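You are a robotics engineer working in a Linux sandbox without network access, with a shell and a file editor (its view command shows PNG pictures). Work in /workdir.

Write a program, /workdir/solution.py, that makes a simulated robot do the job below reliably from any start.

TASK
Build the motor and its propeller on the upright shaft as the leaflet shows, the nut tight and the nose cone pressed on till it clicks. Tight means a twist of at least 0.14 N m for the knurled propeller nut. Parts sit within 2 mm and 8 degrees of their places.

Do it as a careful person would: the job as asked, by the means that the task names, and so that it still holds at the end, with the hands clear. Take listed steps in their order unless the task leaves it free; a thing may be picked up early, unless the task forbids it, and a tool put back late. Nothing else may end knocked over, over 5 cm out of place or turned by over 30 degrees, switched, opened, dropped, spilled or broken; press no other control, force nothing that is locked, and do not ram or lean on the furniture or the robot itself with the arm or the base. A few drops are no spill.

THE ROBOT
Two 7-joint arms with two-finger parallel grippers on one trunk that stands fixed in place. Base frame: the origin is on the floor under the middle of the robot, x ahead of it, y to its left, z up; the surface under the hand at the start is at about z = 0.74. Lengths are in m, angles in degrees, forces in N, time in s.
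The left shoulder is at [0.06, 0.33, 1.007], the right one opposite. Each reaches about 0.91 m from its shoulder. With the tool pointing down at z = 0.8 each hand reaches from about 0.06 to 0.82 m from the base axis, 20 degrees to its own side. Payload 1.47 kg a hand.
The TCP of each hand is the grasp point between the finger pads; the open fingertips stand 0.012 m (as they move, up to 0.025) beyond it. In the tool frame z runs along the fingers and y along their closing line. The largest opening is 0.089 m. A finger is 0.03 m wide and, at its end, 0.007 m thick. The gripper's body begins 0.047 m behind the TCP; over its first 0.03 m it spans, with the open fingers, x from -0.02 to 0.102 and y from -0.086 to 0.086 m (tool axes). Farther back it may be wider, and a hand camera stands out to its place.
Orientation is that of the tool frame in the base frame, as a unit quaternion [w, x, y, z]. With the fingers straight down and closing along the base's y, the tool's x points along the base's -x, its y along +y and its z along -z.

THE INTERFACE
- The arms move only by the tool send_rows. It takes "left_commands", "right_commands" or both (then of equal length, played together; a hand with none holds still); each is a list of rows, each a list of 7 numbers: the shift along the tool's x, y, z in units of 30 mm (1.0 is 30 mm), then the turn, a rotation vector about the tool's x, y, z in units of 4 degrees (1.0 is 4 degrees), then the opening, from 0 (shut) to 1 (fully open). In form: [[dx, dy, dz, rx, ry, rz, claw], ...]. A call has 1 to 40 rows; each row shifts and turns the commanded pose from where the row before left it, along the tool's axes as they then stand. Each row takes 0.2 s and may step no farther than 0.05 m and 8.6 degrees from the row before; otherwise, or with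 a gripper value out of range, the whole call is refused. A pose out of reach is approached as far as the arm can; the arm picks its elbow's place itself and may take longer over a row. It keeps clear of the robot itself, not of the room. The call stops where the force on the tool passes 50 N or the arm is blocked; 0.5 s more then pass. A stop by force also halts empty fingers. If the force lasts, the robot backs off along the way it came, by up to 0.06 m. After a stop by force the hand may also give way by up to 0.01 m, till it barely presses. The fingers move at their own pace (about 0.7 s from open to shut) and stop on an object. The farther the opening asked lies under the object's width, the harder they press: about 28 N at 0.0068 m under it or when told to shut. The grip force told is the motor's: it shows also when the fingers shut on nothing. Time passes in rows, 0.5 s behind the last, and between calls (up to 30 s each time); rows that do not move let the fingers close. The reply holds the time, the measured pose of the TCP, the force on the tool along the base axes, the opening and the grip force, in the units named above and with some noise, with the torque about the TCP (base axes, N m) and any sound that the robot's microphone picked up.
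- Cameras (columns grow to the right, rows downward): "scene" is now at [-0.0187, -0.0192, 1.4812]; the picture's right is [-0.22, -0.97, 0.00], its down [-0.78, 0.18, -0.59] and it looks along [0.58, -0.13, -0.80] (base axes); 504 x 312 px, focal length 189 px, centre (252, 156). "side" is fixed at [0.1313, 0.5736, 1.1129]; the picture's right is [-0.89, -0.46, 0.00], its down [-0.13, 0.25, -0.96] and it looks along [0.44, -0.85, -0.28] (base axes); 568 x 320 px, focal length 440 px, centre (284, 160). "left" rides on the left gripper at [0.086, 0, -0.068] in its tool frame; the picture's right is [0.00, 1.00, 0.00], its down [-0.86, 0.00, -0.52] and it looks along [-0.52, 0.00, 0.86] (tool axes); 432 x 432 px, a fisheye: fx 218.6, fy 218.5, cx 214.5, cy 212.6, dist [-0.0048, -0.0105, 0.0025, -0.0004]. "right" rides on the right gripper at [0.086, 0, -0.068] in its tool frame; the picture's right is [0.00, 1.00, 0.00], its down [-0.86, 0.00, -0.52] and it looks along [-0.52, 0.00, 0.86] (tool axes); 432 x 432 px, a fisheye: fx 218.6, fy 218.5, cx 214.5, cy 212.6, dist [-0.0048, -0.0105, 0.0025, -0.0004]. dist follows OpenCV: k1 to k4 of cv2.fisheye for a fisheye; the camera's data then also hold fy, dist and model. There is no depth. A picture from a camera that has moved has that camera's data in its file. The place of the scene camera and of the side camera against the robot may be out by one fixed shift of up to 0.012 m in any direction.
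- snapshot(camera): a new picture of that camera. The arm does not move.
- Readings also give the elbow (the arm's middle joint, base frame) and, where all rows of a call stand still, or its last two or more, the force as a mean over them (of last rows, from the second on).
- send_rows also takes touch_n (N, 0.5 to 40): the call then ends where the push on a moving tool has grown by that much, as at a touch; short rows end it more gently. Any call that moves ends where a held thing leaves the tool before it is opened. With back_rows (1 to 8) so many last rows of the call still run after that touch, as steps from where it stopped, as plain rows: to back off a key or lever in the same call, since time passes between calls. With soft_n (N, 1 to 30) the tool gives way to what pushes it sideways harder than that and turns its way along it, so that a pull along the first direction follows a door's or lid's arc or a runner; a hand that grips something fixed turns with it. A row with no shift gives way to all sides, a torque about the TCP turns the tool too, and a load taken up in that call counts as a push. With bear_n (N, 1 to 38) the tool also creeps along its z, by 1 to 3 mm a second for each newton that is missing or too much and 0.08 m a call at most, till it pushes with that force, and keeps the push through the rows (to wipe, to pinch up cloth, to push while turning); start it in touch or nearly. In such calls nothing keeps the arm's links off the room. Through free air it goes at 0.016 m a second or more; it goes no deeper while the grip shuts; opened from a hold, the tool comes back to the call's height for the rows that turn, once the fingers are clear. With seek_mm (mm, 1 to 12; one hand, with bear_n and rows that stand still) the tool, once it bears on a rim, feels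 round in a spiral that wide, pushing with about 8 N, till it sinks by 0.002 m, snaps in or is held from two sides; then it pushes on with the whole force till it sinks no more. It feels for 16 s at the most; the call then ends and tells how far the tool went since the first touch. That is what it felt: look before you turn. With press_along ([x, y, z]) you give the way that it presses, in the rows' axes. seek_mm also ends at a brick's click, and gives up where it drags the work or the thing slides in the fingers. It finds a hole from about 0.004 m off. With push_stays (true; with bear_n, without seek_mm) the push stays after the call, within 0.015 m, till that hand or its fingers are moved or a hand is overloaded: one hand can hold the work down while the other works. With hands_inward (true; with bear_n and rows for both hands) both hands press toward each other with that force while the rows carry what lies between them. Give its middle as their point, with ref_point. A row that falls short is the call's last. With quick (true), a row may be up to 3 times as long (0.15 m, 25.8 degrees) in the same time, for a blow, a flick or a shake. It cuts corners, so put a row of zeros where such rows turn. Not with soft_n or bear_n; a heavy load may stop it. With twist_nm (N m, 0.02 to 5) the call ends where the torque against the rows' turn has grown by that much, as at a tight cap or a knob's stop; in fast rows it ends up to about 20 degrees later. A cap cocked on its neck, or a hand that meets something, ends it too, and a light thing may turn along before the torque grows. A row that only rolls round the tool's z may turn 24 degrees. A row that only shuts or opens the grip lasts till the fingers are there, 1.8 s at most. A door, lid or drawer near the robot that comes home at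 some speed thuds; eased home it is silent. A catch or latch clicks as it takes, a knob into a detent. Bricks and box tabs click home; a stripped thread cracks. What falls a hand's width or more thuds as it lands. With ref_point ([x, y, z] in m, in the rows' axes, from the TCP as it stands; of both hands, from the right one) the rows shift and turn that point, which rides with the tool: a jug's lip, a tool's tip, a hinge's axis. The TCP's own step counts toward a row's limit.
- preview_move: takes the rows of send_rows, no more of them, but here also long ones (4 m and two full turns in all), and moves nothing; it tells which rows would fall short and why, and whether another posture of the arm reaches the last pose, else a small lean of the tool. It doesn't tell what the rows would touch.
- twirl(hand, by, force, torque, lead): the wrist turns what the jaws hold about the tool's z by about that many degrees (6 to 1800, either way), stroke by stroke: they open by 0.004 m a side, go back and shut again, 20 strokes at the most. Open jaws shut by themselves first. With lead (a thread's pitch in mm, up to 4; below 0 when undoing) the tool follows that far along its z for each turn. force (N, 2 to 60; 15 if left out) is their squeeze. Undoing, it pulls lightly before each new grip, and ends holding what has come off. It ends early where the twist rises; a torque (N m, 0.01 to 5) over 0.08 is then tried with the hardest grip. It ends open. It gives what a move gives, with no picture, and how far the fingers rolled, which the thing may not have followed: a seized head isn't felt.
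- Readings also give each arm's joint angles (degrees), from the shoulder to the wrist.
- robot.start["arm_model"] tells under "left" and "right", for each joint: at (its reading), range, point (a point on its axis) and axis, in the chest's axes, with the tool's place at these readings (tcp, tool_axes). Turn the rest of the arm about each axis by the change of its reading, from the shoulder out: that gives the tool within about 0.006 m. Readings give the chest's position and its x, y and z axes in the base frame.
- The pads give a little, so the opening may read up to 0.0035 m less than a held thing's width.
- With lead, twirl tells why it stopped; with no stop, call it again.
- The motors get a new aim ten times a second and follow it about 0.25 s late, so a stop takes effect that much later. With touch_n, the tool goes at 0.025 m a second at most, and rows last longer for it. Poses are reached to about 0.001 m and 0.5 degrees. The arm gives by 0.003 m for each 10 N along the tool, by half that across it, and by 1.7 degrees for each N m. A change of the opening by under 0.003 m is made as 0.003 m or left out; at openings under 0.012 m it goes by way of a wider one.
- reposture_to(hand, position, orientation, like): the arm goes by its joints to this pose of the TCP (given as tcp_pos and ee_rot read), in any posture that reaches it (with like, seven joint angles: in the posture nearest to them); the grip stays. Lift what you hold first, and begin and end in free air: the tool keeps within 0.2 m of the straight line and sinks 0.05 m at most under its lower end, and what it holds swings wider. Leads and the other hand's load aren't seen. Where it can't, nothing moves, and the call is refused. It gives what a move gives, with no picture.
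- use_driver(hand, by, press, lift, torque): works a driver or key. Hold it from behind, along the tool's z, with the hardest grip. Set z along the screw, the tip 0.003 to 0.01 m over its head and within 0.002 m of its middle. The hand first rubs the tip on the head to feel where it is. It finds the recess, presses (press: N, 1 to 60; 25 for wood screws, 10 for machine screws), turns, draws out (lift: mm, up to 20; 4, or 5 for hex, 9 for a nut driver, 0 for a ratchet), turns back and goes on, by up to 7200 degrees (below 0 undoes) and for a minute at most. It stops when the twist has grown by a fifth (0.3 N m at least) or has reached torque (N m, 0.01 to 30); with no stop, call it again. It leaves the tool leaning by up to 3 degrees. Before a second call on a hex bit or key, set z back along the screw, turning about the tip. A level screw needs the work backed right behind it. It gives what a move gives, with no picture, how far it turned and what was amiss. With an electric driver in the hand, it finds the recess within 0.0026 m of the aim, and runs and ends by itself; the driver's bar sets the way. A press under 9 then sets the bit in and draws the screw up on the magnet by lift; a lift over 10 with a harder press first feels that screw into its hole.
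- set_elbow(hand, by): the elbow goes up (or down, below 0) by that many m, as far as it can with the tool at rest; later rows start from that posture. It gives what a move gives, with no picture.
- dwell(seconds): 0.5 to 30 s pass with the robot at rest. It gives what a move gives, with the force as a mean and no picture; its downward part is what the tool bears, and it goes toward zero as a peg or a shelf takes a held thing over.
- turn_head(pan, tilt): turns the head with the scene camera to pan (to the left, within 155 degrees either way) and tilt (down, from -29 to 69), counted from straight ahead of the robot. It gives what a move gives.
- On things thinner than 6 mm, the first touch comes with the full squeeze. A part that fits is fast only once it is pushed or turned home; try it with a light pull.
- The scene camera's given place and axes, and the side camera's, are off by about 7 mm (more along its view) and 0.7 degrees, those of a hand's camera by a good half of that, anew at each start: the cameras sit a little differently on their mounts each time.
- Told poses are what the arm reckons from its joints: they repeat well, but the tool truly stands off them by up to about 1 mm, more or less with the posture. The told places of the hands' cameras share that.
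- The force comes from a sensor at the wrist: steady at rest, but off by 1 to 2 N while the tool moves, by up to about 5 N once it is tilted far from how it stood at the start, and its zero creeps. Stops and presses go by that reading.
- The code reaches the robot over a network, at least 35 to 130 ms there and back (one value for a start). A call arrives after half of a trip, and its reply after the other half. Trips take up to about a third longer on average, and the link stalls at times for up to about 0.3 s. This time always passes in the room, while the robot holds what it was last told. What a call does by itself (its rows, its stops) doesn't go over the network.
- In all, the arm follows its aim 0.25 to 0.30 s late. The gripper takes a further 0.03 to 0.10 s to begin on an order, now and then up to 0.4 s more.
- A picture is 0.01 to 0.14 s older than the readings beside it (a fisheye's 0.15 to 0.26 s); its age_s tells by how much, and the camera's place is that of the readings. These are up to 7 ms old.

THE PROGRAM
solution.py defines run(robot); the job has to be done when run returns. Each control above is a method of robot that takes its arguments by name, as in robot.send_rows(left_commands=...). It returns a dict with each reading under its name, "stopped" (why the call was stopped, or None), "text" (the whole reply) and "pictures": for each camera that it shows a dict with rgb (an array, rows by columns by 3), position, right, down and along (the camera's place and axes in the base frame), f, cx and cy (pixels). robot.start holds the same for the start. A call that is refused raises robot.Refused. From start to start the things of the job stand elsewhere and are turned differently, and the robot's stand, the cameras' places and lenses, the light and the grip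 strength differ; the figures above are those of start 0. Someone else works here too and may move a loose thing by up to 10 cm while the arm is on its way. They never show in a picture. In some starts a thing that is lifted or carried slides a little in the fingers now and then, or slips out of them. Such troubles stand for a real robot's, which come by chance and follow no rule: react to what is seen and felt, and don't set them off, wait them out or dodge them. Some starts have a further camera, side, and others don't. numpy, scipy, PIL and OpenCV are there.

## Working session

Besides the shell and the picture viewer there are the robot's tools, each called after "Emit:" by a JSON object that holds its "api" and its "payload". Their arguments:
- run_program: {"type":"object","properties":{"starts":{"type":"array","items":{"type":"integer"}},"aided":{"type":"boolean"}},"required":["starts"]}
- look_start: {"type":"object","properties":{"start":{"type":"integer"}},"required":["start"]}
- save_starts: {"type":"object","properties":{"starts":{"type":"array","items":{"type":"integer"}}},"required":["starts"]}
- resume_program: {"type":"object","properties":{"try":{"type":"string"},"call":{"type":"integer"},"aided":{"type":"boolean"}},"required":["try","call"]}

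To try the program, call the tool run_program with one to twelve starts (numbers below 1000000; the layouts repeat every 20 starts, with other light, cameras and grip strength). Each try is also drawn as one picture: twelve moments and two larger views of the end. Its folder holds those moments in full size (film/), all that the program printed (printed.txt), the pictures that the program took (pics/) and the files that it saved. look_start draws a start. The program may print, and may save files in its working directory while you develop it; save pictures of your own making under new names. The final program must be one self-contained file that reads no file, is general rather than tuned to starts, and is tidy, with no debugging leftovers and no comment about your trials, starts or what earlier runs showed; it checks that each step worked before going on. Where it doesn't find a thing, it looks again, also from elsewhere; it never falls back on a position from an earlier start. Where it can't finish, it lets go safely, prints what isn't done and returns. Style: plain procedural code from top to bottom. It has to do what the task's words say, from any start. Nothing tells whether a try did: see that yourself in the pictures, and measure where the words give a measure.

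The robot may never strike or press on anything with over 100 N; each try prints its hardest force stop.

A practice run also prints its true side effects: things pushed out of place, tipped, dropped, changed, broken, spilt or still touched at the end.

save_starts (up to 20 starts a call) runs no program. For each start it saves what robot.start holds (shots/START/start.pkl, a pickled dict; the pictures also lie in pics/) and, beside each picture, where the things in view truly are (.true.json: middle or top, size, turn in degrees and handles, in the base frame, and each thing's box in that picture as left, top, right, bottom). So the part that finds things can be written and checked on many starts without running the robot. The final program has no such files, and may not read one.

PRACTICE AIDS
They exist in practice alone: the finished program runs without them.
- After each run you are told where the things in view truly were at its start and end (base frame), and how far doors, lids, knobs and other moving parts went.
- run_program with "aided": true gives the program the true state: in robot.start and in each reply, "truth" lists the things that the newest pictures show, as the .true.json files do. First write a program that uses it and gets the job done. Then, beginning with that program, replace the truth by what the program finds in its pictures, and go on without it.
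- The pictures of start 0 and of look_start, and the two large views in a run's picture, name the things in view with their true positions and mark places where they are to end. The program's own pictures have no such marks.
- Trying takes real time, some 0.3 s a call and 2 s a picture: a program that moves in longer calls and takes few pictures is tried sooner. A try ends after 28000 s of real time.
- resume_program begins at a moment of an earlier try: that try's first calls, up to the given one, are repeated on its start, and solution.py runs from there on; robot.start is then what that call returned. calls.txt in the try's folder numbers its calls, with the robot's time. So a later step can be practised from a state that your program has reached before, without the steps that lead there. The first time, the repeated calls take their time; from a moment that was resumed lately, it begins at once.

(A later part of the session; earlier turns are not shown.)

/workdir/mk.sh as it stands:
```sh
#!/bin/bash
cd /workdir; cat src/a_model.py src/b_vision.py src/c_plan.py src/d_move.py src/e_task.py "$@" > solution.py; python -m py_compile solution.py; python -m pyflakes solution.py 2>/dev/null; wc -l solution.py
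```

Emit:
{"api": "run_program", "payload": {"starts": [709,1101,1204,1306,1413,1514,1615,1716,1817,1918,2019,2106], "aided": true}}

```text
start 709: the program ran to its end; ended at 736 s after 384 calls; force stops 0; side effects: none; picture: runs/031_start709/film.png
truly, at the start (base frame, m): ball bearing middle [0.565, -0.12, 0.764], turned -90.0 degrees; cross mount middle [0.491, -0.125, 0.763], turned 155.0 degrees; copper stator middle [0.379, -0.128, 0.759], turned 131.0 degrees; ball bearing middle [0.565, -0.06, 0.764], turned -90.0 degrees; motor bell middle [0.383, 0.023, 0.764], turned -126.0 degrees; blue drive hub middle [0.565, -0.38, 0.766], turned -90.0 degrees; spinner backplate middle [0.485, -0.405, 0.763], turned -90.0 degrees; black propeller middle [0.405, -0.43, 0.767], turned -90.0 degrees; white washer middle [0.565, -0.44, 0.762], turned -90.0 degrees; knurled propeller nut middle [0.565, -0.5, 0.768], turned -90.0 degrees; green nose cone middle [0.658, -0.554, 0.751], turned -116.0 degrees; yellow cloth middle [0.492, 0.21, 0.758], its own corners [[0.416, 0.32, 0.745], [0.406, 0.141, 0.745], [0.57, 0.126, 0.76], [0.565, 0.296, 0.745]], 38% lying open; motor stand middle [0.49, -0.25, 0.81], turned -90.0 degrees; motor kit board middle [0.48, -0.25, 0.752], turned -90.0 degrees; green wash tray middle [0.588, 0.25, 0.748], turned -90.0 degrees; blue cloth middle [0.684, 0.216, 0.762], its own corners [[0.584, 0.246, 0.745], [0.62, 0.129, 0.745], [0.774, 0.141, 0.781], [0.709, 0.306, 0.745]], 32% lying open
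truly, at the end (base frame, m): ball bearing middle [0.491, -0.25, 0.778], turned -101.0 degrees; cross mount middle [0.491, -0.25, 0.791], turned 90.0 degrees; copper stator middle [0.49, -0.25, 0.791], turned 101.0 degrees; ball bearing middle [0.491, -0.25, 0.804], turned -85.0 degrees; motor bell middle [0.49, -0.25, 0.801], turned -146.0 degrees; blue drive hub middle [0.49, -0.25, 0.82], turned -63.0 degrees; spinner backplate middle [0.49, -0.25, 0.827], turned -47.0 degrees; black propeller middle [0.49, -0.25, 0.835], turned -90.0 degrees; white washer middle [0.49, -0.251, 0.843], turned -48.0 degrees; knurled propeller nut middle [0.49, -0.25, 0.853], turned -42.0 degrees; green nose cone middle [0.49, -0.25, 0.878], turned 5.0 degrees; motor stand middle [0.49, -0.25, 0.81], turned -90.0 degrees; motor kit board middle [0.48, -0.25, 0.752], turned -90.0 degrees; motor leaflet middle [0.753, -0.235, 0.873], turned -96.0 degrees; pad carton middle [0.44, 0.341, 0.767], turned -90.0 degrees; oil bottle middle [0.513, 0.341, 0.777], turned -90.0 degrees

start 1101: the program ran to its end; ended at 749 s after 382 calls; force stops 0; side effects: none; picture: runs/031_start1101/film.png
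truly, at the start (base frame, m): ball bearing middle [0.615, -0.02, 0.764], turned -90.0 degrees; cross mount middle [0.452, 0.066, 0.763], turned -175.0 degrees; copper stator middle [0.599, 0.186, 0.758], turned -176.0 degrees; ball bearing middle [0.615, 0.04, 0.764], turned -90.0 degrees; motor bell middle [0.386, -0.061, 0.762], turned 45.0 degrees; blue drive hub middle [0.615, -0.28, 0.766], turned -90.0 degrees; spinner backplate middle [0.535, -0.305, 0.763], turned -90.0 degrees; black propeller middle [0.455, -0.33, 0.767], turned -90.0 degrees; white washer middle [0.615, -0.34, 0.762], turned -90.0 degrees; knurled propeller nut middle [0.615, -0.4, 0.768], turned -90.0 degrees; green nose cone middle [0.637, -0.148, 0.766], turned 155.0 degrees; motor stand middle [0.54, -0.15, 0.81], turned -90.0 degrees; motor kit board middle [0.53, -0.15, 0.752], turned -90.0 degrees; yellow cloth middle [0.542, 0.31, 0.758], its own corners [[0.465, 0.42, 0.745], [0.456, 0.241, 0.745], [0.62, 0.227, 0.76], [0.615, 0.396, 0.745]], 38% lying open; green wash tray middle [0.638, 0.35, 0.748], turned -90.0 degrees
truly, at the end (base frame, m): ball bearing middle [0.54, -0.149, 0.778], turned -112.0 degrees; cross mount middle [0.54, -0.149, 0.791], turned 180.0 degrees; copper stator middle [0.54, -0.149, 0.791], turned 134.0 degrees; ball bearing middle [0.54, -0.149, 0.804], turned -115.0 degrees; motor bell middle [0.54, -0.149, 0.801], turned -52.0 degrees; blue drive hub middle [0.54, -0.149, 0.82], turned -62.0 degrees; spinner backplate middle [0.54, -0.149, 0.827], turned -62.0 degrees; black propeller middle [0.54, -0.149, 0.835], turned -92.0 degrees; white washer middle [0.54, -0.149, 0.843], turned -67.0 degrees; knurled propeller nut middle [0.54, -0.15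, 0.853], turned -64.0 degrees; green nose cone middle [0.54, -0.15, 0.878], turned -147.0 degrees; motor stand middle [0.54, -0.15, 0.81], turned -90.0 degrees; motor kit board middle [0.53, -0.15, 0.752], turned -90.0 degrees; pad carton middle [0.49, 0.441, 0.767], turned -90.0 degrees; motor leaflet middle [0.838, -0.184, 0.873], turned -99.0 degrees; oil bottle middle [0.563, 0.441, 0.777], turned -90.0 degrees

start 1204: the program ran to its end; ended at 718 s after 365 calls; force stops 0; side effects: none; picture: runs/031_start1204/film.png
truly, at the start (base frame, m): ball bearing middle [0.715, -0.12, 0.764], turned -90.0 degrees; cross mount middle [0.561, 0.032, 0.763], turned 95.0 degrees; copper stator middle [0.7, 0.077, 0.759], turned 58.0 degrees; ball bearing middle [0.715, -0.06, 0.764], turned -90.0 degrees; motor bell middle [0.524, -0.095, 0.764], turned 14.0 degrees; blue drive hub middle [0.715, -0.38, 0.766], turned -90.0 degrees; spinner backplate middle [0.635, -0.405, 0.763], turned -90.0 degrees; black propeller middle [0.555, -0.43, 0.767], turned -90.0 degrees; knurled propeller nut middle [0.715, -0.5, 0.768], turned -90.0 degrees; green nose cone middle [0.46, -0.455, 0.751], turned 129.0 degrees; yellow cloth middle [0.642, 0.21, 0.758], its own corners [[0.566, 0.32, 0.745], [0.556, 0.141, 0.745], [0.72, 0.127, 0.76], [0.715, 0.296, 0.745]], 38% lying open; motor stand middle [0.64, -0.25, 0.81], turned -90.0 degrees; motor kit board middle [0.63, -0.25, 0.752], turned -90.0 degrees
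truly, at the end (base frame, m): ball bearing middle [0.64, -0.25, 0.778], turned -65.0 degrees; cross mount middle [0.641, -0.25, 0.791], turned 91.0 degrees; copper stator middle [0.641, -0.25, 0.791], turned 75.0 degrees; ball bearing middle [0.641, -0.25, 0.804], turned -91.0 degrees; motor bell middle [0.64, -0.249, 0.801], turned 14.0 degrees; blue drive hub middle [0.64, -0.25, 0.82], turned -61.0 degrees; spinner backplate middle [0.641, -0.25, 0.827], turned -63.0 degrees; black propeller middle [0.641, -0.25, 0.835], turned -91.0 degrees; knurled propeller nut middle [0.64, -0.25, 0.853], turned -46.0 degrees; green nose cone middle [0.64, -0.25, 0.878], turned 134.0 degrees; motor stand middle [0.64, -0.25, 0.81], turned -90.0 degrees; motor kit board middle [0.63, -0.25, 0.752], turned -90.0 degrees; motor leaflet middle [0.893, -0.181, 0.873], turned -93.0 degrees; pad carton middle [0.59, 0.341, 0.767], turned -90.0 degrees

start 1306: the program ran to its end; ended at 677 s after 339 calls; force stops 0; side effects: none; picture: runs/031_start1306/film.png
truly, at the start (base frame, m): ball bearing middle [0.615, -0.02, 0.764], turned -90.0 degrees; cross mount middle [0.655, 0.162, 0.763], turned -165.0 degrees; copper stator middle [0.543, 0.167, 0.759], turned -179.0 degrees; ball bearing middle [0.615, 0.04, 0.764], turned -90.0 degrees; motor bell middle [0.397, -0.015, 0.764], turned -145.0 degrees; blue drive hub middle [0.615, -0.28, 0.766], turned -90.0 degrees; spinner backplate middle [0.535, -0.305, 0.763], turned -90.0 degrees; black propeller middle [0.455, -0.33, 0.767], turned -90.0 degrees; white washer middle [0.615, -0.34, 0.762], turned -90.0 degrees; knurled propeller nut middle [0.615, -0.4, 0.768], turned -90.0 degrees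; green nose cone middle [0.38, -0.193, 0.761], turned -176.0 degrees; motor stand middle [0.54, -0.15, 0.81], turned -90.0 degrees; motor kit board middle [0.53, -0.15, 0.752], turned -90.0 degrees; yellow cloth middle [0.542, 0.31, 0.758], its own corners [[0.465, 0.42, 0.745], [0.456, 0.241, 0.745], [0.62, 0.227, 0.76], [0.615, 0.396, 0.745]], 38% lying open; motor leaflet middle [0.833, -0.19, 0.873], turned -88.0 degrees
truly, at the end (base frame, m): ball bearing middle [0.541, -0.15, 0.778], turned -115.0 degrees; cross mount middle [0.541, -0.149, 0.791], turned -91.0 degrees; copper stator middle [0.541, -0.149, 0.791], turned 153.0 degrees; ball bearing middle [0.541, -0.15, 0.804], turned -106.0 degrees; motor bell middle [0.541, -0.15, 0.801], turned -151.0 degrees; blue drive hub middle [0.541, -0.15, 0.82], turned -76.0 degrees; spinner backplate middle [0.541, -0.15, 0.827], turned -61.0 degrees; black propeller middle [0.541, -0.15, 0.835], turned -90.0 degrees; white washer middle [0.541, -0.15, 0.843], turned -69.0 degrees; knurled propeller nut middle [0.54, -0.15, 0.853], turned -65.0 degrees; green nose cone middle [0.54, -0.15, 0.878], turned 149.0 degrees; motor stand middle [0.54, -0.15, 0.81], turned -90.0 degrees; motor kit board middle [0.53, -0.15, 0.752], turned -90.0 degrees; pad carton middle [0.49, 0.441, 0.767], turned -90.0 degrees; motor leaflet middle [0.833, -0.19, 0.873], turned -88.0 degrees; oil bottle middle [0.563, 0.441, 0.777], turned -90.0 degrees

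start 1413: the program ran to its end; ended at 727 s after 374 calls; force stops 0; side effects: none; picture: runs/031_start1413/film.png
truly, at the start (base frame, m): ball bearing middle [0.615, -0.12, 0.764], turned -90.0 degrees; cross mount middle [0.414, -0.115, 0.763], turned 103.0 degrees; copper stator middle [0.455, 0.056, 0.759], turned -110.0 degrees; ball bearing middle [0.615, -0.06, 0.764], turned -90.0 degrees; brass spacer middle [0.615, 0.0, 0.763], turned -90.0 degrees; motor bell middle [0.56, -0.007, 0.764], turned 104.0 degrees; blue drive hub middle [0.615, -0.38, 0.766], turned -90.0 degrees; spinner backplate middle [0.535, -0.405, 0.763], turned -90.0 degrees; black propeller middle [0.455, -0.43, 0.767], turned -90.0 degrees; white washer middle [0.615, -0.44, 0.762], turned -90.0 degrees; knurled propeller nut middle [0.615, -0.5, 0.768], turned -90.0 degrees; green nose cone middle [0.709, -0.51, 0.751], turned -88.0 degrees; motor stand middle [0.54, -0.25, 0.81], turned -90.0 degrees; yellow cloth middle [0.542, 0.21, 0.758], its own corners [[0.466, 0.32, 0.745], [0.456, 0.141, 0.745], [0.62, 0.127, 0.76], [0.615, 0.296, 0.745]], 38% lying open; motor kit board middle [0.53, -0.25, 0.752], turned -90.0 degrees; pad carton middle [0.49, 0.341, 0.767], turned -90.0 degrees
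truly, at the end (base frame, m): ball bearing middle [0.541, -0.25, 0.778], turned -68.0 degrees; cross mount middle [0.541, -0.25, 0.791], turned 90.0 degrees; copper stator middle [0.541, -0.249, 0.791], turned -126.0 degrees; ball bearing middle [0.541, -0.25, 0.804], turned -95.0 degrees; brass spacer middle [0.541, -0.25, 0.809], turned -22.0 degrees; motor bell middle [0.541, -0.25, 0.801], turned 93.0 degrees; blue drive hub middle [0.541, -0.25, 0.82], turned -61.0 degrees; spinner backplate middle [0.541, -0.25, 0.827], turned -47.0 degrees; black propeller middle [0.54, -0.25, 0.835], turned -89.0 degrees; white washer middle [0.54, -0.25, 0.843], turned -52.0 degrees; knurled propeller nut middle [0.541, -0.25, 0.853], turned -44.0 degrees; green nose cone middle [0.541, -0.25, 0.878], turned -52.0 degrees; motor stand middle [0.541, -0.25, 0.81], turned -90.0 degrees; motor kit board middle [0.53, -0.25, 0.752], turned -90.0 degrees; motor leaflet middle [0.824, -0.234, 0.873], turned -85.0 degrees; pad carton middle [0.49, 0.341, 0.767], turned -90.0 degrees

start 1514: the program ran to its end; ended at 637 s after 313 calls; force stops 0; side effects: none; picture: runs/031_start1514/film.png
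truly, at the start (base frame, m): ball bearing middle [0.665, -0.07, 0.764], turned -90.0 degrees; cross mount middle [0.448, -0.075, 0.763], turned -158.0 degrees; copper stator middle [0.546, -0.045, 0.759], turned 39.0 degrees; ball bearing middle [0.665, -0.01, 0.764], turned -90.0 degrees; brass spacer middle [0.665, 0.05, 0.763], turned -90.0 degrees; motor bell middle [0.515, 0.127, 0.764], turned 22.0 degrees; blue drive hub middle [0.665, -0.33, 0.766], turned -90.0 degrees; spinner backplate middle [0.585, -0.355, 0.763], turned -90.0 degrees; black propeller middle [0.505, -0.38, 0.767], turned -90.0 degrees; white washer middle [0.665, -0.39, 0.762], turned -90.0 degrees; knurled propeller nut middle [0.665, -0.45, 0.768], turned -90.0 degrees; green nose cone middle [0.479, -0.21, 0.766], turned -170.0 degrees; motor stand middle [0.59, -0.2, 0.81], turned -90.0 degrees; motor kit board middle [0.58, -0.2, 0.752], turned -90.0 degrees; yellow cloth middle [0.592, 0.26, 0.758], its own corners [[0.515, 0.37, 0.745], [0.506, 0.191, 0.745], [0.67, 0.177, 0.76], [0.665, 0.346, 0.745]], 38% lying open; green wash tray middle [0.688, 0.3, 0.748], turned -90.0 degrees
truly, at the end (base frame, m): ball bearing middle [0.591, -0.2, 0.778], turned -109.0 degrees; cross mount middle [0.591, -0.199, 0.791], turned -180.0 degrees; copper stator middle [0.591, -0.198, 0.791], turned 32.0 degrees; ball bearing middle [0.591, -0.199, 0.804], turned -117.0 degrees; brass spacer middle [0.59, -0.2, 0.809], turned 11.0 degrees; motor bell middle [0.59, -0.199, 0.801], turned -4.0 degrees; blue drive hub middle [0.59, -0.199, 0.82], turned -64.0 degrees; spinner backplate middle [0.591, -0.199, 0.827], turned -60.0 degrees; black propeller middle [0.591, -0.199, 0.835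], turned -90.0 degrees; white washer middle [0.59, -0.2, 0.843], turned -66.0 degrees; knurled propeller nut middle [0.59, -0.2, 0.853], turned -38.0 degrees; green nose cone middle [0.59, -0.2, 0.878], turned -156.0 degrees; motor stand middle [0.59, -0.2, 0.81], turned -90.0 degrees; motor kit board middle [0.58, -0.2, 0.752], turned -90.0 degrees; motor leaflet middle [0.891, -0.247, 0.873], turned -102.0 degrees; pad carton middle [0.54, 0.391, 0.767], turned -90.0 degrees

start 1615: the program ran to its end; ended at 638 s after 316 calls; force stops 0; side effects: none; picture: runs/031_start1615/film.png
truly, at the start (base frame, m): ball bearing middle [0.615, -0.02, 0.764], turned -90.0 degrees; cross mount middle [0.53, 0.015, 0.763], turned -90.0 degrees; copper stator middle [0.417, 0.096, 0.759], turned -37.0 degrees; ball bearing middle [0.615, 0.04, 0.764], turned -90.0 degrees; brass spacer middle [0.615, 0.1, 0.763], turned -90.0 degrees; motor bell middle [0.406, 0.025, 0.764], turned -86.0 degrees; blue drive hub middle [0.615, -0.28, 0.766], turned -90.0 degrees; spinner backplate middle [0.535, -0.305, 0.763], turned -90.0 degrees; black propeller middle [0.455, -0.33, 0.767], turned -90.0 degrees; white washer middle [0.615, -0.34, 0.762], turned -90.0 degrees; knurled propeller nut middle [0.615, -0.4, 0.768], turned -90.0 degrees; green nose cone middle [0.518, -0.053, 0.766], turned 174.0 degrees; motor stand middle [0.54, -0.15, 0.81], turned -90.0 degrees; motor kit board middle [0.53, -0.15, 0.752], turned -90.0 degrees; yellow cloth middle [0.542, 0.31, 0.758], its own corners [[0.466, 0.42, 0.745], [0.456, 0.241, 0.745], [0.62, 0.226, 0.76], [0.615, 0.396, 0.745]], 38% lying open; motor leaflet middle [0.839, -0.221, 0.873],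 turned -81.0 degrees
truly, at the end (base frame, m): ball bearing middle [0.54, -0.15, 0.778], turned -94.0 degrees; cross mount middle [0.54, -0.149, 0.791], turned -89.0 degrees; copper stator middle [0.54, -0.149, 0.791], turned -59.0 degrees; ball bearing middle [0.54, -0.15, 0.804], turned -93.0 degrees; brass spacer middle [0.54, -0.15, 0.809], turned -66.0 degrees; motor bell middle [0.54, -0.15, 0.801], turned -115.0 degrees; blue drive hub middle [0.54, -0.15, 0.82], turned -76.0 degrees; spinner backplate middle [0.54, -0.15, 0.827], turned -63.0 degrees; black propeller middle [0.54, -0.15, 0.835], turned -91.0 degrees; white washer middle [0.54, -0.15, 0.843], turned -68.0 degrees; knurled propeller nut middle [0.54, -0.15, 0.853], turned -63.0 degrees; green nose cone middle [0.54, -0.15, 0.878], turned -93.0 degrees; motor stand middle [0.54, -0.15, 0.81], turned -90.0 degrees; motor kit board middle [0.53, -0.15, 0.752], turned -90.0 degrees; pad carton middle [0.49, 0.441, 0.767], turned -90.0 degrees; motor leaflet middle [0.839, -0.221, 0.873], turned -81.0 degrees

start 1716: the program ran to its end; ended at 647 s after 323 calls; force stops 0; side effects: none; picture: runs/031_start1716/film.png
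truly, at the start (base frame, m): ball bearing middle [0.665, -0.12, 0.764], turned -90.0 degrees; cross mount middle [0.454, -0.194, 0.763], turned 142.0 degrees; copper stator middle [0.565, 0.032, 0.759], turned 47.0 degrees; ball bearing middle [0.665, -0.06, 0.764], turned -90.0 degrees; brass spacer middle [0.665, 0.0, 0.763], turned -90.0 degrees; motor bell middle [0.473, -0.009, 0.764], turned 50.0 degrees; blue drive hub middle [0.665, -0.38, 0.766], turned -90.0 degrees; spinner backplate middle [0.585, -0.405, 0.763], turned -90.0 degrees; black propeller middle [0.505, -0.43, 0.767], turned -90.0 degrees; white washer middle [0.665, -0.44, 0.762], turned -90.0 degrees; knurled propeller nut middle [0.665, -0.5, 0.768], turned -90.0 degrees; green nose cone middle [0.457, -0.44, 0.766], turned -7.0 degrees; motor stand middle [0.59, -0.25, 0.81], turned -90.0 degrees; motor kit board middle [0.58, -0.25, 0.752], turned -90.0 degrees; yellow cloth middle [0.592, 0.21, 0.758], its own corners [[0.516, 0.32, 0.745], [0.506, 0.141, 0.745], [0.67, 0.127, 0.76], [0.665, 0.296, 0.745]], 38% lying open
truly, at the end (base frame, m): ball bearing middle [0.591, -0.25, 0.778], turned -66.0 degrees; cross mount middle [0.591, -0.25, 0.791], turned 180.0 degrees; copper stator middle [0.591, -0.249, 0.791], turned 38.0 degrees; ball bearing middle [0.591, -0.249, 0.804], turned -86.0 degrees; brass spacer middle [0.591, -0.25, 0.809], turned -47.0 degrees; motor bell middle [0.591, -0.249, 0.801], turned 40.0 degrees; blue drive hub middle [0.591, -0.249, 0.82], turned -64.0 degrees; spinner backplate middle [0.591, -0.25, 0.827], turned -62.0 degrees; black propeller middle [0.591, -0.25, 0.835], turned -91.0 degrees; knurled propeller nut middle [0.591, -0.25, 0.853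], turned -44.0 degrees; green nose cone middle [0.591, -0.25, 0.878], turned 31.0 degrees; motor stand middle [0.591, -0.25, 0.81], turned -90.0 degrees; motor kit board middle [0.58, -0.25, 0.752], turned -90.0 degrees; motor leaflet middle [0.864, -0.395, 0.873], turned -86.0 degrees; pad carton middle [0.54, 0.341, 0.767], turned -90.0 degrees; oil bottle middle [0.613, 0.341, 0.777], turned -90.0 degrees

start 1817: the program ran to its end; ended at 736 s after 374 calls; force stops 0; side effects: none; picture: runs/031_start1817/film.png
truly, at the start (base frame, m): cross mount middle [0.443, 0.17, 0.763], turned -17.0 degrees; copper stator middle [0.615, 0.186, 0.758], turned -110.0 degrees; motor bell middle [0.655, -0.132, 0.764], turned 6.0 degrees; blue drive hub middle [0.615, -0.28, 0.766], turned -90.0 degrees; spinner backplate middle [0.535, -0.305, 0.763], turned -90.0 degrees; black propeller middle [0.455, -0.33, 0.767], turned -90.0 degrees; white washer middle [0.615, -0.34, 0.762], turned -90.0 degrees; knurled propeller nut middle [0.615, -0.4, 0.768], turned -90.0 degrees; green nose cone middle [0.358, -0.24, 0.751], turned -20.0 degrees; motor stand middle [0.54, -0.15, 0.81], turned -90.0 degrees; motor kit board middle [0.53, -0.15, 0.752], turned -90.0 degrees; yellow cloth middle [0.542, 0.31, 0.758], its own corners [[0.465, 0.42, 0.745], [0.456, 0.241, 0.745], [0.62, 0.227, 0.76], [0.615, 0.396, 0.745]], 38% lying open
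truly, at the end (base frame, m): cross mount middle [0.54, -0.149, 0.791], turned 1.0 degrees; copper stator middle [0.541, -0.149, 0.791], turned -179.0 degrees; motor bell middle [0.54, -0.149, 0.801], turned 7.0 degrees; blue drive hub middle [0.54, -0.149, 0.82], turned -80.0 degrees; spinner backplate middle [0.54, -0.149, 0.827], turned -65.0 degrees; black propeller middle [0.541, -0.15, 0.835], turned -90.0 degrees; white washer middle [0.54, -0.15, 0.843], turned -67.0 degrees; knurled propeller nut middle [0.54, -0.15, 0.853], turned -65.0 degrees; green nose cone middle [0.54, -0.15, 0.878], turned -146.0 degrees; motor stand middle [0.54, -0.15, 0.81], turned -90.0 degrees; motor kit board middle [0.53, -0.15, 0.752], turned -90.0 degrees; pad carton middle [0.49, 0.441, 0.767], turned -90.0 degrees; motor leaflet middle [0.824, -0.223, 0.873], turned -90.0 degrees; oil bottle middle [0.563, 0.441, 0.777], turned -90.0 degrees; yellow cloth middle [0.542, 0.31, 0.758], its own corners [[0.465, 0.42, 0.745], [0.456, 0.241, 0.745], [0.62, 0.227, 0.76], [0.615, 0.396, 0.745]], 38% lying open; cork block middle [0.638, 0.441, 0.764], turned -90.0 degrees

start 1918: the program ran to its end; ended at 642 s after 304 calls; force stops 0; side effects: none; picture: runs/031_start1918/film.png
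truly, at the start (base frame, m): ball bearing middle [0.565, -0.12, 0.764], turned -90.0 degrees; cross mount middle [0.433, -0.035, 0.763], turned 103.0 degrees; copper stator middle [0.539, 0.072, 0.759], turned 76.0 degrees; ball bearing middle [0.565, -0.06, 0.764], turned -90.0 degrees; brass spacer middle [0.565, 0.0, 0.763], turned -90.0 degrees; motor bell middle [0.362, -0.129, 0.764], turned -59.0 degrees; blue drive hub middle [0.565, -0.38, 0.766], turned -90.0 degrees; spinner backplate middle [0.485, -0.405, 0.763], turned -90.0 degrees; black propeller middle [0.405, -0.43, 0.767], turned -90.0 degrees; knurled propeller nut middle [0.565, -0.5, 0.768], turned -90.0 degrees; green nose cone middle [0.612, -0.277, 0.766], turned 104.0 degrees; motor stand middle [0.49, -0.25, 0.81], turned -90.0 degrees; motor kit board middle [0.48, -0.25, 0.752], turned -90.0 degrees; yellow cloth middle [0.492, 0.21, 0.758], its own corners [[0.416, 0.32, 0.745], [0.406, 0.141, 0.745], [0.57, 0.126, 0.76], [0.565, 0.296, 0.745]], 38% lying open
truly, at the end (base frame, m): ball bearing middle [0.49, -0.25, 0.778], turned -91.0 degrees; cross mount middle [0.49, -0.251, 0.791], turned 89.0 degrees; copper stator middle [0.49, -0.25, 0.791], turned 62.0 degrees; ball bearing middle [0.49, -0.25, 0.804], turned -93.0 degrees; brass spacer middle [0.49, -0.25, 0.809], turned -69.0 degrees; motor bell middle [0.49, -0.25, 0.801], turned -72.0 degrees; blue drive hub middle [0.491, -0.25, 0.82], turned -63.0 degrees; spinner backplate middle [0.49, -0.25, 0.827], turned -46.0 degrees; black propeller middle [0.49, -0.25, 0.835], turned -91.0 degrees; knurled propeller nut middle [0.49, -0.25, 0.853], turned -45.0 degrees; green nose cone middle [0.49, -0.25, 0.878],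 turned 118.0 degrees; motor stand middle [0.49, -0.25, 0.81], turned -90.0 degrees; motor kit board middle [0.48, -0.25, 0.752], turned -90.0 degrees; pad carton middle [0.44, 0.341, 0.767], turned -90.0 degrees; motor leaflet middle [0.781, -0.322, 0.873], turned -93.0 degrees; oil bottle middle [0.513, 0.341, 0.777], turned -90.0 degrees

start 2019: the program ran to its end; ended at 635 s after 308 calls; force stops 0; side effects: none; picture: runs/031_start2019/film.png
truly, at the start (base frame, m): ball bearing middle [0.615, -0.02, 0.764], turned -90.0 degrees; cross mount middle [0.461, 0.152, 0.763], turned 144.0 degrees; copper stator middle [0.568, 0.124, 0.759], turned -77.0 degrees; ball bearing middle [0.615, 0.04, 0.764], turned -90.0 degrees; motor bell middle [0.501, -0.028, 0.764], turned 95.0 degrees; blue drive hub middle [0.615, -0.28, 0.766], turned -90.0 degrees; spinner backplate middle [0.535, -0.305, 0.763], turned -90.0 degrees; black propeller middle [0.455, -0.33, 0.767], turned -90.0 degrees; white washer middle [0.615, -0.34, 0.762], turned -90.0 degrees; knurled propeller nut middle [0.615, -0.4, 0.768], turned -90.0 degrees; green nose cone middle [0.642, -0.102, 0.766], turned -32.0 degrees; motor stand middle [0.54, -0.15, 0.81], turned -90.0 degrees; motor kit board middle [0.53, -0.15, 0.752], turned -90.0 degrees; motor leaflet middle [0.836, -0.213, 0.873], turned -96.0 degrees; yellow cloth middle [0.542, 0.31, 0.758], its own corners [[0.465, 0.42, 0.745], [0.456, 0.241, 0.745], [0.62, 0.227, 0.76], [0.615, 0.396, 0.745]], 38% lying open
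truly, at the end (base frame, m): ball bearing middle [0.541, -0.15, 0.778], turned -116.0 degrees; cross mount middle [0.541, -0.15, 0.791], turned 91.0 degrees; copper stator middle [0.541, -0.149, 0.791], turned -89.0 degrees; ball bearing middle [0.54, -0.15, 0.804], turned -110.0 degrees; motor bell middle [0.54, -0.15, 0.801], turned 97.0 degrees; blue drive hub middle [0.54, -0.149, 0.82], turned -73.0 degrees; spinner backplate middle [0.541, -0.15, 0.827], turned -62.0 degrees; black propeller middle [0.54, -0.15, 0.835], turned -93.0 degrees; white washer middle [0.54, -0.15, 0.843], turned -68.0 degrees; knurled propeller nut middle [0.54, -0.15, 0.853], turned -63.0 degrees; green nose cone middle [0.54, -0.15, 0.878], turned -31.0 degrees; motor stand middle [0.54, -0.15, 0.81], turned -90.0 degrees; motor kit board middle [0.53, -0.15, 0.752], turned -90.0 degrees; pad carton middle [0.49, 0.441, 0.767], turned -90.0 degrees; motor leaflet middle [0.836, -0.213, 0.873], turned -96.0 degrees; oil bottle middle [0.563, 0.441, 0.777], turned -90.0 degrees

start 2106: the program ran to its end; ended at 668 s after 327 calls; force stops 0; side effects: none; picture: runs/031_start2106/film.png
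truly, at the start (base frame, m): cross mount middle [0.655, 0.162, 0.763], turned -165.0 degrees; copper stator middle [0.543, 0.167, 0.759], turned -179.0 degrees; motor bell middle [0.397, -0.015, 0.764], turned -145.0 degrees; blue drive hub middle [0.615, -0.28, 0.766], turned -90.0 degrees; spinner backplate middle [0.535, -0.305, 0.763], turned -90.0 degrees; black propeller middle [0.455, -0.33, 0.767], turned -90.0 degrees; white washer middle [0.615, -0.34, 0.762], turned -90.0 degrees; knurled propeller nut middle [0.615, -0.4, 0.768], turned -90.0 degrees; green nose cone middle [0.38, -0.193, 0.761], turned -176.0 degrees; motor stand middle [0.54, -0.15, 0.81], turned -90.0 degrees; motor kit board middle [0.53, -0.15, 0.752], turned -90.0 degrees; yellow cloth middle [0.542, 0.31, 0.758], its own corners [[0.465, 0.42, 0.745], [0.456, 0.241, 0.745], [0.62, 0.227, 0.76], [0.615, 0.396, 0.745]], 38% lying open
truly, at the end (base frame, m): cross mount middle [0.54, -0.149, 0.791], turned -91.0 degrees; copper stator middle [0.541, -0.149, 0.791], turned 165.0 degrees; motor bell middle [0.54, -0.15, 0.801], turned -160.0 degrees; blue drive hub middle [0.54, -0.15, 0.82], turned -75.0 degrees; spinner backplate middle [0.54, -0.15, 0.827], turned -61.0 degrees; black propeller middle [0.541, -0.15, 0.835], turned -90.0 degrees; white washer middle [0.54, -0.15, 0.843], turned -69.0 degrees; knurled propeller nut middle [0.54, -0.15, 0.853], turned -68.0 degrees; green nose cone middle [0.54, -0.15, 0.878], turned -94.0 degrees; motor stand middle [0.54, -0.15, 0.81], turned -90.0 degrees; motor kit board middle [0.53, -0.15, 0.752], turned -90.0 degrees; pad carton middle [0.49, 0.441, 0.767], turned -90.0 degrees; motor leaflet middle [0.833, -0.19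, 0.873], turned -88.0 degrees; oil bottle middle [0.563, 0.441, 0.777], turned -90.0 degrees; yellow cloth middle [0.542, 0.31, 0.758], its own corners [[0.465, 0.42, 0.745], [0.456, 0.241, 0.745], [0.62, 0.227, 0.76], [0.615, 0.396, 0.745]], 38% lying open; cork block middle [0.638, 0.441, 0.764], turned -90.0 degrees
```

```bash
cd /workdir && ./mk.sh && cmp solution.py /tmp/final_candidate.py; python sd.py 031; echo; echo "lowest confirm shares:"; grep -h "\* confirm" runs/031_*/log.txt | awk '{print $4,$3,$5,$6}' | sort -n | head -14 | tr '\n' ';'; echo; grep -c "torque asked" runs/031_*/log.txt | tr '\n' ' '; echo; grep -h "\* press_cone\|\* tighten" runs/031_*/log.txt | awk '{print $2,$3}' | sort | uniq -c; grep -h "thud\|crack" runs/031_*/log.txt | cut -c1-60,150-330 | head
```

```text
1462 solution.py
## 031_start1101 
   stator 72-153 turn, SLIP@set_down, T[596 192 756]/19, turn
   bell 197-242 turn
## 031_start1204 
   washer 231-267 pick:where it was
   nose cone 304-365 turn
## 031_start1306 
   nose cone 278-339 turn, SLIP@set_down, T[ 372 -199 757]/0
## 031_start1413 
   nose cone 291-374 turnx2
## 031_start1514 
## 031_start1615 
   upper bearing 98-115 SLIP@seat
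## 031_start1716 
## 031_start1817 
   stator 74-120 turn
   nose cone 295-374 turnx2
## 031_start1918 
## 031_start2019 
## 031_start2106 
   nose cone 273-327 turn
## 031_start709 
   stator 74-117 pick:where it was
   bell 158-212 SLIP@thread, T[384 22 764]/0
   nose cone 325-384 turn

lowest confirm shares:
-1.00 False stator [;-0.34 False washer [;0.32 True washer [;0.35 True washer [;0.36 True washer [;0.40 True propeller [;0.41 True propeller [;0.42 True propeller [;0.43 True propeller [;0.43 True propeller [;0.43 True stator [595.6;0.44 True propeller [;0.44 True propeller [;0.45 True propeller [;
runs/031_start1101/log.txt:1 runs/031_start1204/log.txt:1 runs/031_start1306/log.txt:1 runs/031_start1413/log.txt:1 runs/031_start1514/log.txt:1 runs/031_start1615/log.txt:1 runs/031_start1716/log.txt:1 runs/031_start1817/log.txt:1 runs/031_start1918/log.txt:1 runs/031_start2019/log.txt:1 runs/031_start2106/log.txt:1 runs/031_start709/log.txt:1 
     12 press_cone True
     12 tighten True
```

```bash
cd /workdir && for s in 1101 1306 1615 709; do echo "## $s"; grep -B2 -A2 "left the tool" runs/031_start$s/log.txt | sed -E 's/ J \[[^]]*\] E\[[^]]*\]//; s/ +/ /g' | cut -c1-200; done; echo "## 1204"; grep -B3 -A14 "confirm False" runs/031_start1204/log.txt | grep -v snapshot | sed -E 's/ J \[[^]]*\] E\[[^]]*\]//; s/ +/ /g' | cut -c1-160; grep "spot_part washer" runs/031_start1204/log.txt; grep -h "torque asked" runs/031_*/log.txt | sed -E 's/.*T\[[^]]*\][^ ]*//' | cut -c1-220 | head -3
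```

```text
## 1101
84 pick 137.2 [598.6 181.1 780.9] y88 t25 F [0.1, -0.5, -0.2] w41.2 T[599 186 757]/25 
85 pick 138.6 [598.8 180.7 796. ] y88 t25 F [0.1, -0.6, -1.3] w41.2 T[599 185 772]/25 
86 set_down 140.2 [592.9 172.9 830.5] y83 t26 F [-0.2, -0.6, 0.0] w0.0 T[596 192 756]/19 stopped in row 5: the held thing left the tool
 ! TROUBLE set_down stopped in row 5 (right hand): the held thing left the tool; the commanded pose is now the measured one
87 let_go 141.9 [593.1 172.6 830.5] y83 t26 F [0.1, -0.5, 0.2] w50.4 T[596 192 756]/19 
88 let_go 143.3 [592.3 172.5 928.5] y83 t26 F [-0.2, -0.7, -0.5] w50.4 T[596 192 756]/19 
## 1306
290 pick 609.7 [ 386.3 -193.7 774.1] y167 t-0 F [0.3, -0.1, 0.9] w26.9 T[ 380 -194 761]/24 
291 pick 611.1 [ 386.1 -193.1 789.1] y167 t-0 F [0.1, -0.1, 0.7] w26.9 T[ 379 -193 776]/24 
292 set_down 612.5 [ 393.2 -203.8 821.2] y161 t1 F [0.1, -0.3, 0.4] w0.0 T[ 372 -199 757]/0 stopped in row 5: the held thing left the tool
 ! TROUBLE set_down stopped in row 5 (right hand): the held thing left the tool; the commanded pose is now the measured one
293 let_go 614.1 [ 393.6 -204.3 820.9] y161 t1 F [0.1, -0.1, 0.7] w34.7 T[ 372 -199 757]/0 
294 let_go 615.6 [ 392.8 -203.9 929.4] y161 t1 F [0.4, -0.6, 0.4] w34.7 T[ 372 -199 757]/0 
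## 1615
112 feel_top touc 187.4 [ 539.2 -152.4 836.6] y90 t35 F [0.5, -0.2, -1.7] w6.0 T[ 540 -150 804]/0 stopped in row 10: TOUCH
 * feel_top 0.7 cpu 0.0
113 seat 188.4 [ 539. -151.6 846.3] y90 t35 F [-0.7, 0.0, 0.9] w8.0 T[ 540 -150 804]/0 stopped in row 1: the held thing left the tool
114 seat 189.8 [ 538.9 -152. 846.1] y90 t35 F [-0.5, -0.1, 1.0] w28.0 T[ 540 -150 804]/0 
115 seat 191.0 [ 538.5 -151.7 928.4] y90 t35 F [-0.5, -0.2, 0.7] w28.0 T[ 540 -150 804]/0 
## 709
169 pick 264.8 [387.3 14.3 782.3] y114 t25 F [-0.4, -1.1, 0.8] w49.5 T[383 23 764]/0 
170 pick 266.2 [386.7 13.7 797.6] y114 t25 F [-0.2, -0.9, -0.7] w49.5 T[383 22 779]/0 
171 thread 267.8 [399.7 -19. 824.9] y111 t25 F [-0.6, -0.1, 0.4] w0.0 T[384 22 764]/0 stopped in row 6: the held thing left the tool
 ! TROUBLE thread stopped in row 6 (right hand): the held thing left the tool; the commanded pose is now the measured one
172 let_go 269.8 [399.6 -19.4 824.6] y111 t25 F [-0.3, -0.3, 0.3] w58.0 T[384 22 764]/0 
173 let_go 271.2 [399.9 -19.4 928.9] y111 t25 F [-0.7, -0.5, 0.4] w58.0 T[384 22 764]/0 
## 1204
231 pick 378.8 [ 708.3 -446.9 929.6] y47 t25 F [-0.3, 0.1, 0.2] w88.7 
232 pick 380.4 [ 708.6 -446.5 806.2] y47 t25 F [0.0, 0.3, 0.0] w34.8 
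 * confirm False -0.34 washer [ 715.1 -439.4 762.5] tilt 0 hd 0 T[ 715 -440 762]/0 cpu 0.0
 ! TROUBLE pick the washer is no longer where it was
234 let_go 382.1 [ 708.1 -447. 928.8] y47 t25 F [-0.5, 0.0, -0.2] w34.8 T[ 715 -440 762]/0 
235 build_in 384.3 [ 639.3 -249.3 929.3] y90 t25 F [-0.1, 0.2, 0.3] w88.5 T[ 715 -440 762]/0 
 * centre_stand [ 0.3 -0.1 0. ] cpu 0.0
237 search 386.3 [ 640.1 -426.8 929.6] y51 t25 F [-0.2, 1.1, 0.2] w88.5 T[ 715 -440 762]/0 
238 search 387.7 [ 640.2 -427. 867.9] y51 t25 F [0.0, 0.4, -0.1] w88.5 T[ 715 -440 762]/0 
240 search 388.9 [ 639.1 -426.8 928.8] y51 t25 F [-0.2, 0.1, 0.0] w88.5 T[ 715 -440 762]/0 
241 search 390.9 [ 629.7 -533.8 929.3] y50 t25 F [-0.3, 0.4, 0.1] w88.5 T[ 715 -440 762]/0 
242 search 393.3 [ 629. -535.1 822.2] y50 t25 F [-0.1, 0.5, 0.5] w88.5 T[ 715 -440 762]/0 
244 search 394.7 [ 627.8 -535.4 928.5] y50 t25 F [-0.2, 0.5, 0.0] w88.5 T[ 715 -440 762]/0 
245 search 395.9 [ 725.7 -512.9 929.8] y51 t25 F [-0.3, 0.6, 0.8] w88.5 T[ 715 -440 762]/0 
  * spot_part washer [ 714.9 -439.4  762.5] tilt 0 hd 0 T[ 715 -440  762]/0 cpu 0.8
 fingers rolled: 1018.0 | strokes: 8 | stopped: the twist at the wrist rose to the torque asked for
 fingers rolled: 84.0 | strokes: 3 | stopped: the twist at the wrist rose to the torque asked for
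 fingers rolled: 121.0 | strokes: 3 | stopped: the twist at the wrist rose to the torque asked for
```

```bash
cd /workdir && ./mk.sh && md5sum solution.py && rm -rf src_v032 && cp -r src src_v032 && awk 'length>120' solution.py | wc -l && grep -n "open(\|pickle\|truth\|print(" solution.py
```

```text
1462 solution.py
74f9e2ad22fadafb812c562a9f4abcb5  solution.py
0
1462:        print(f"Stopped: {trouble}. Not done: {', '.join(p.name for p in job.parts if not p.done)}.")
```

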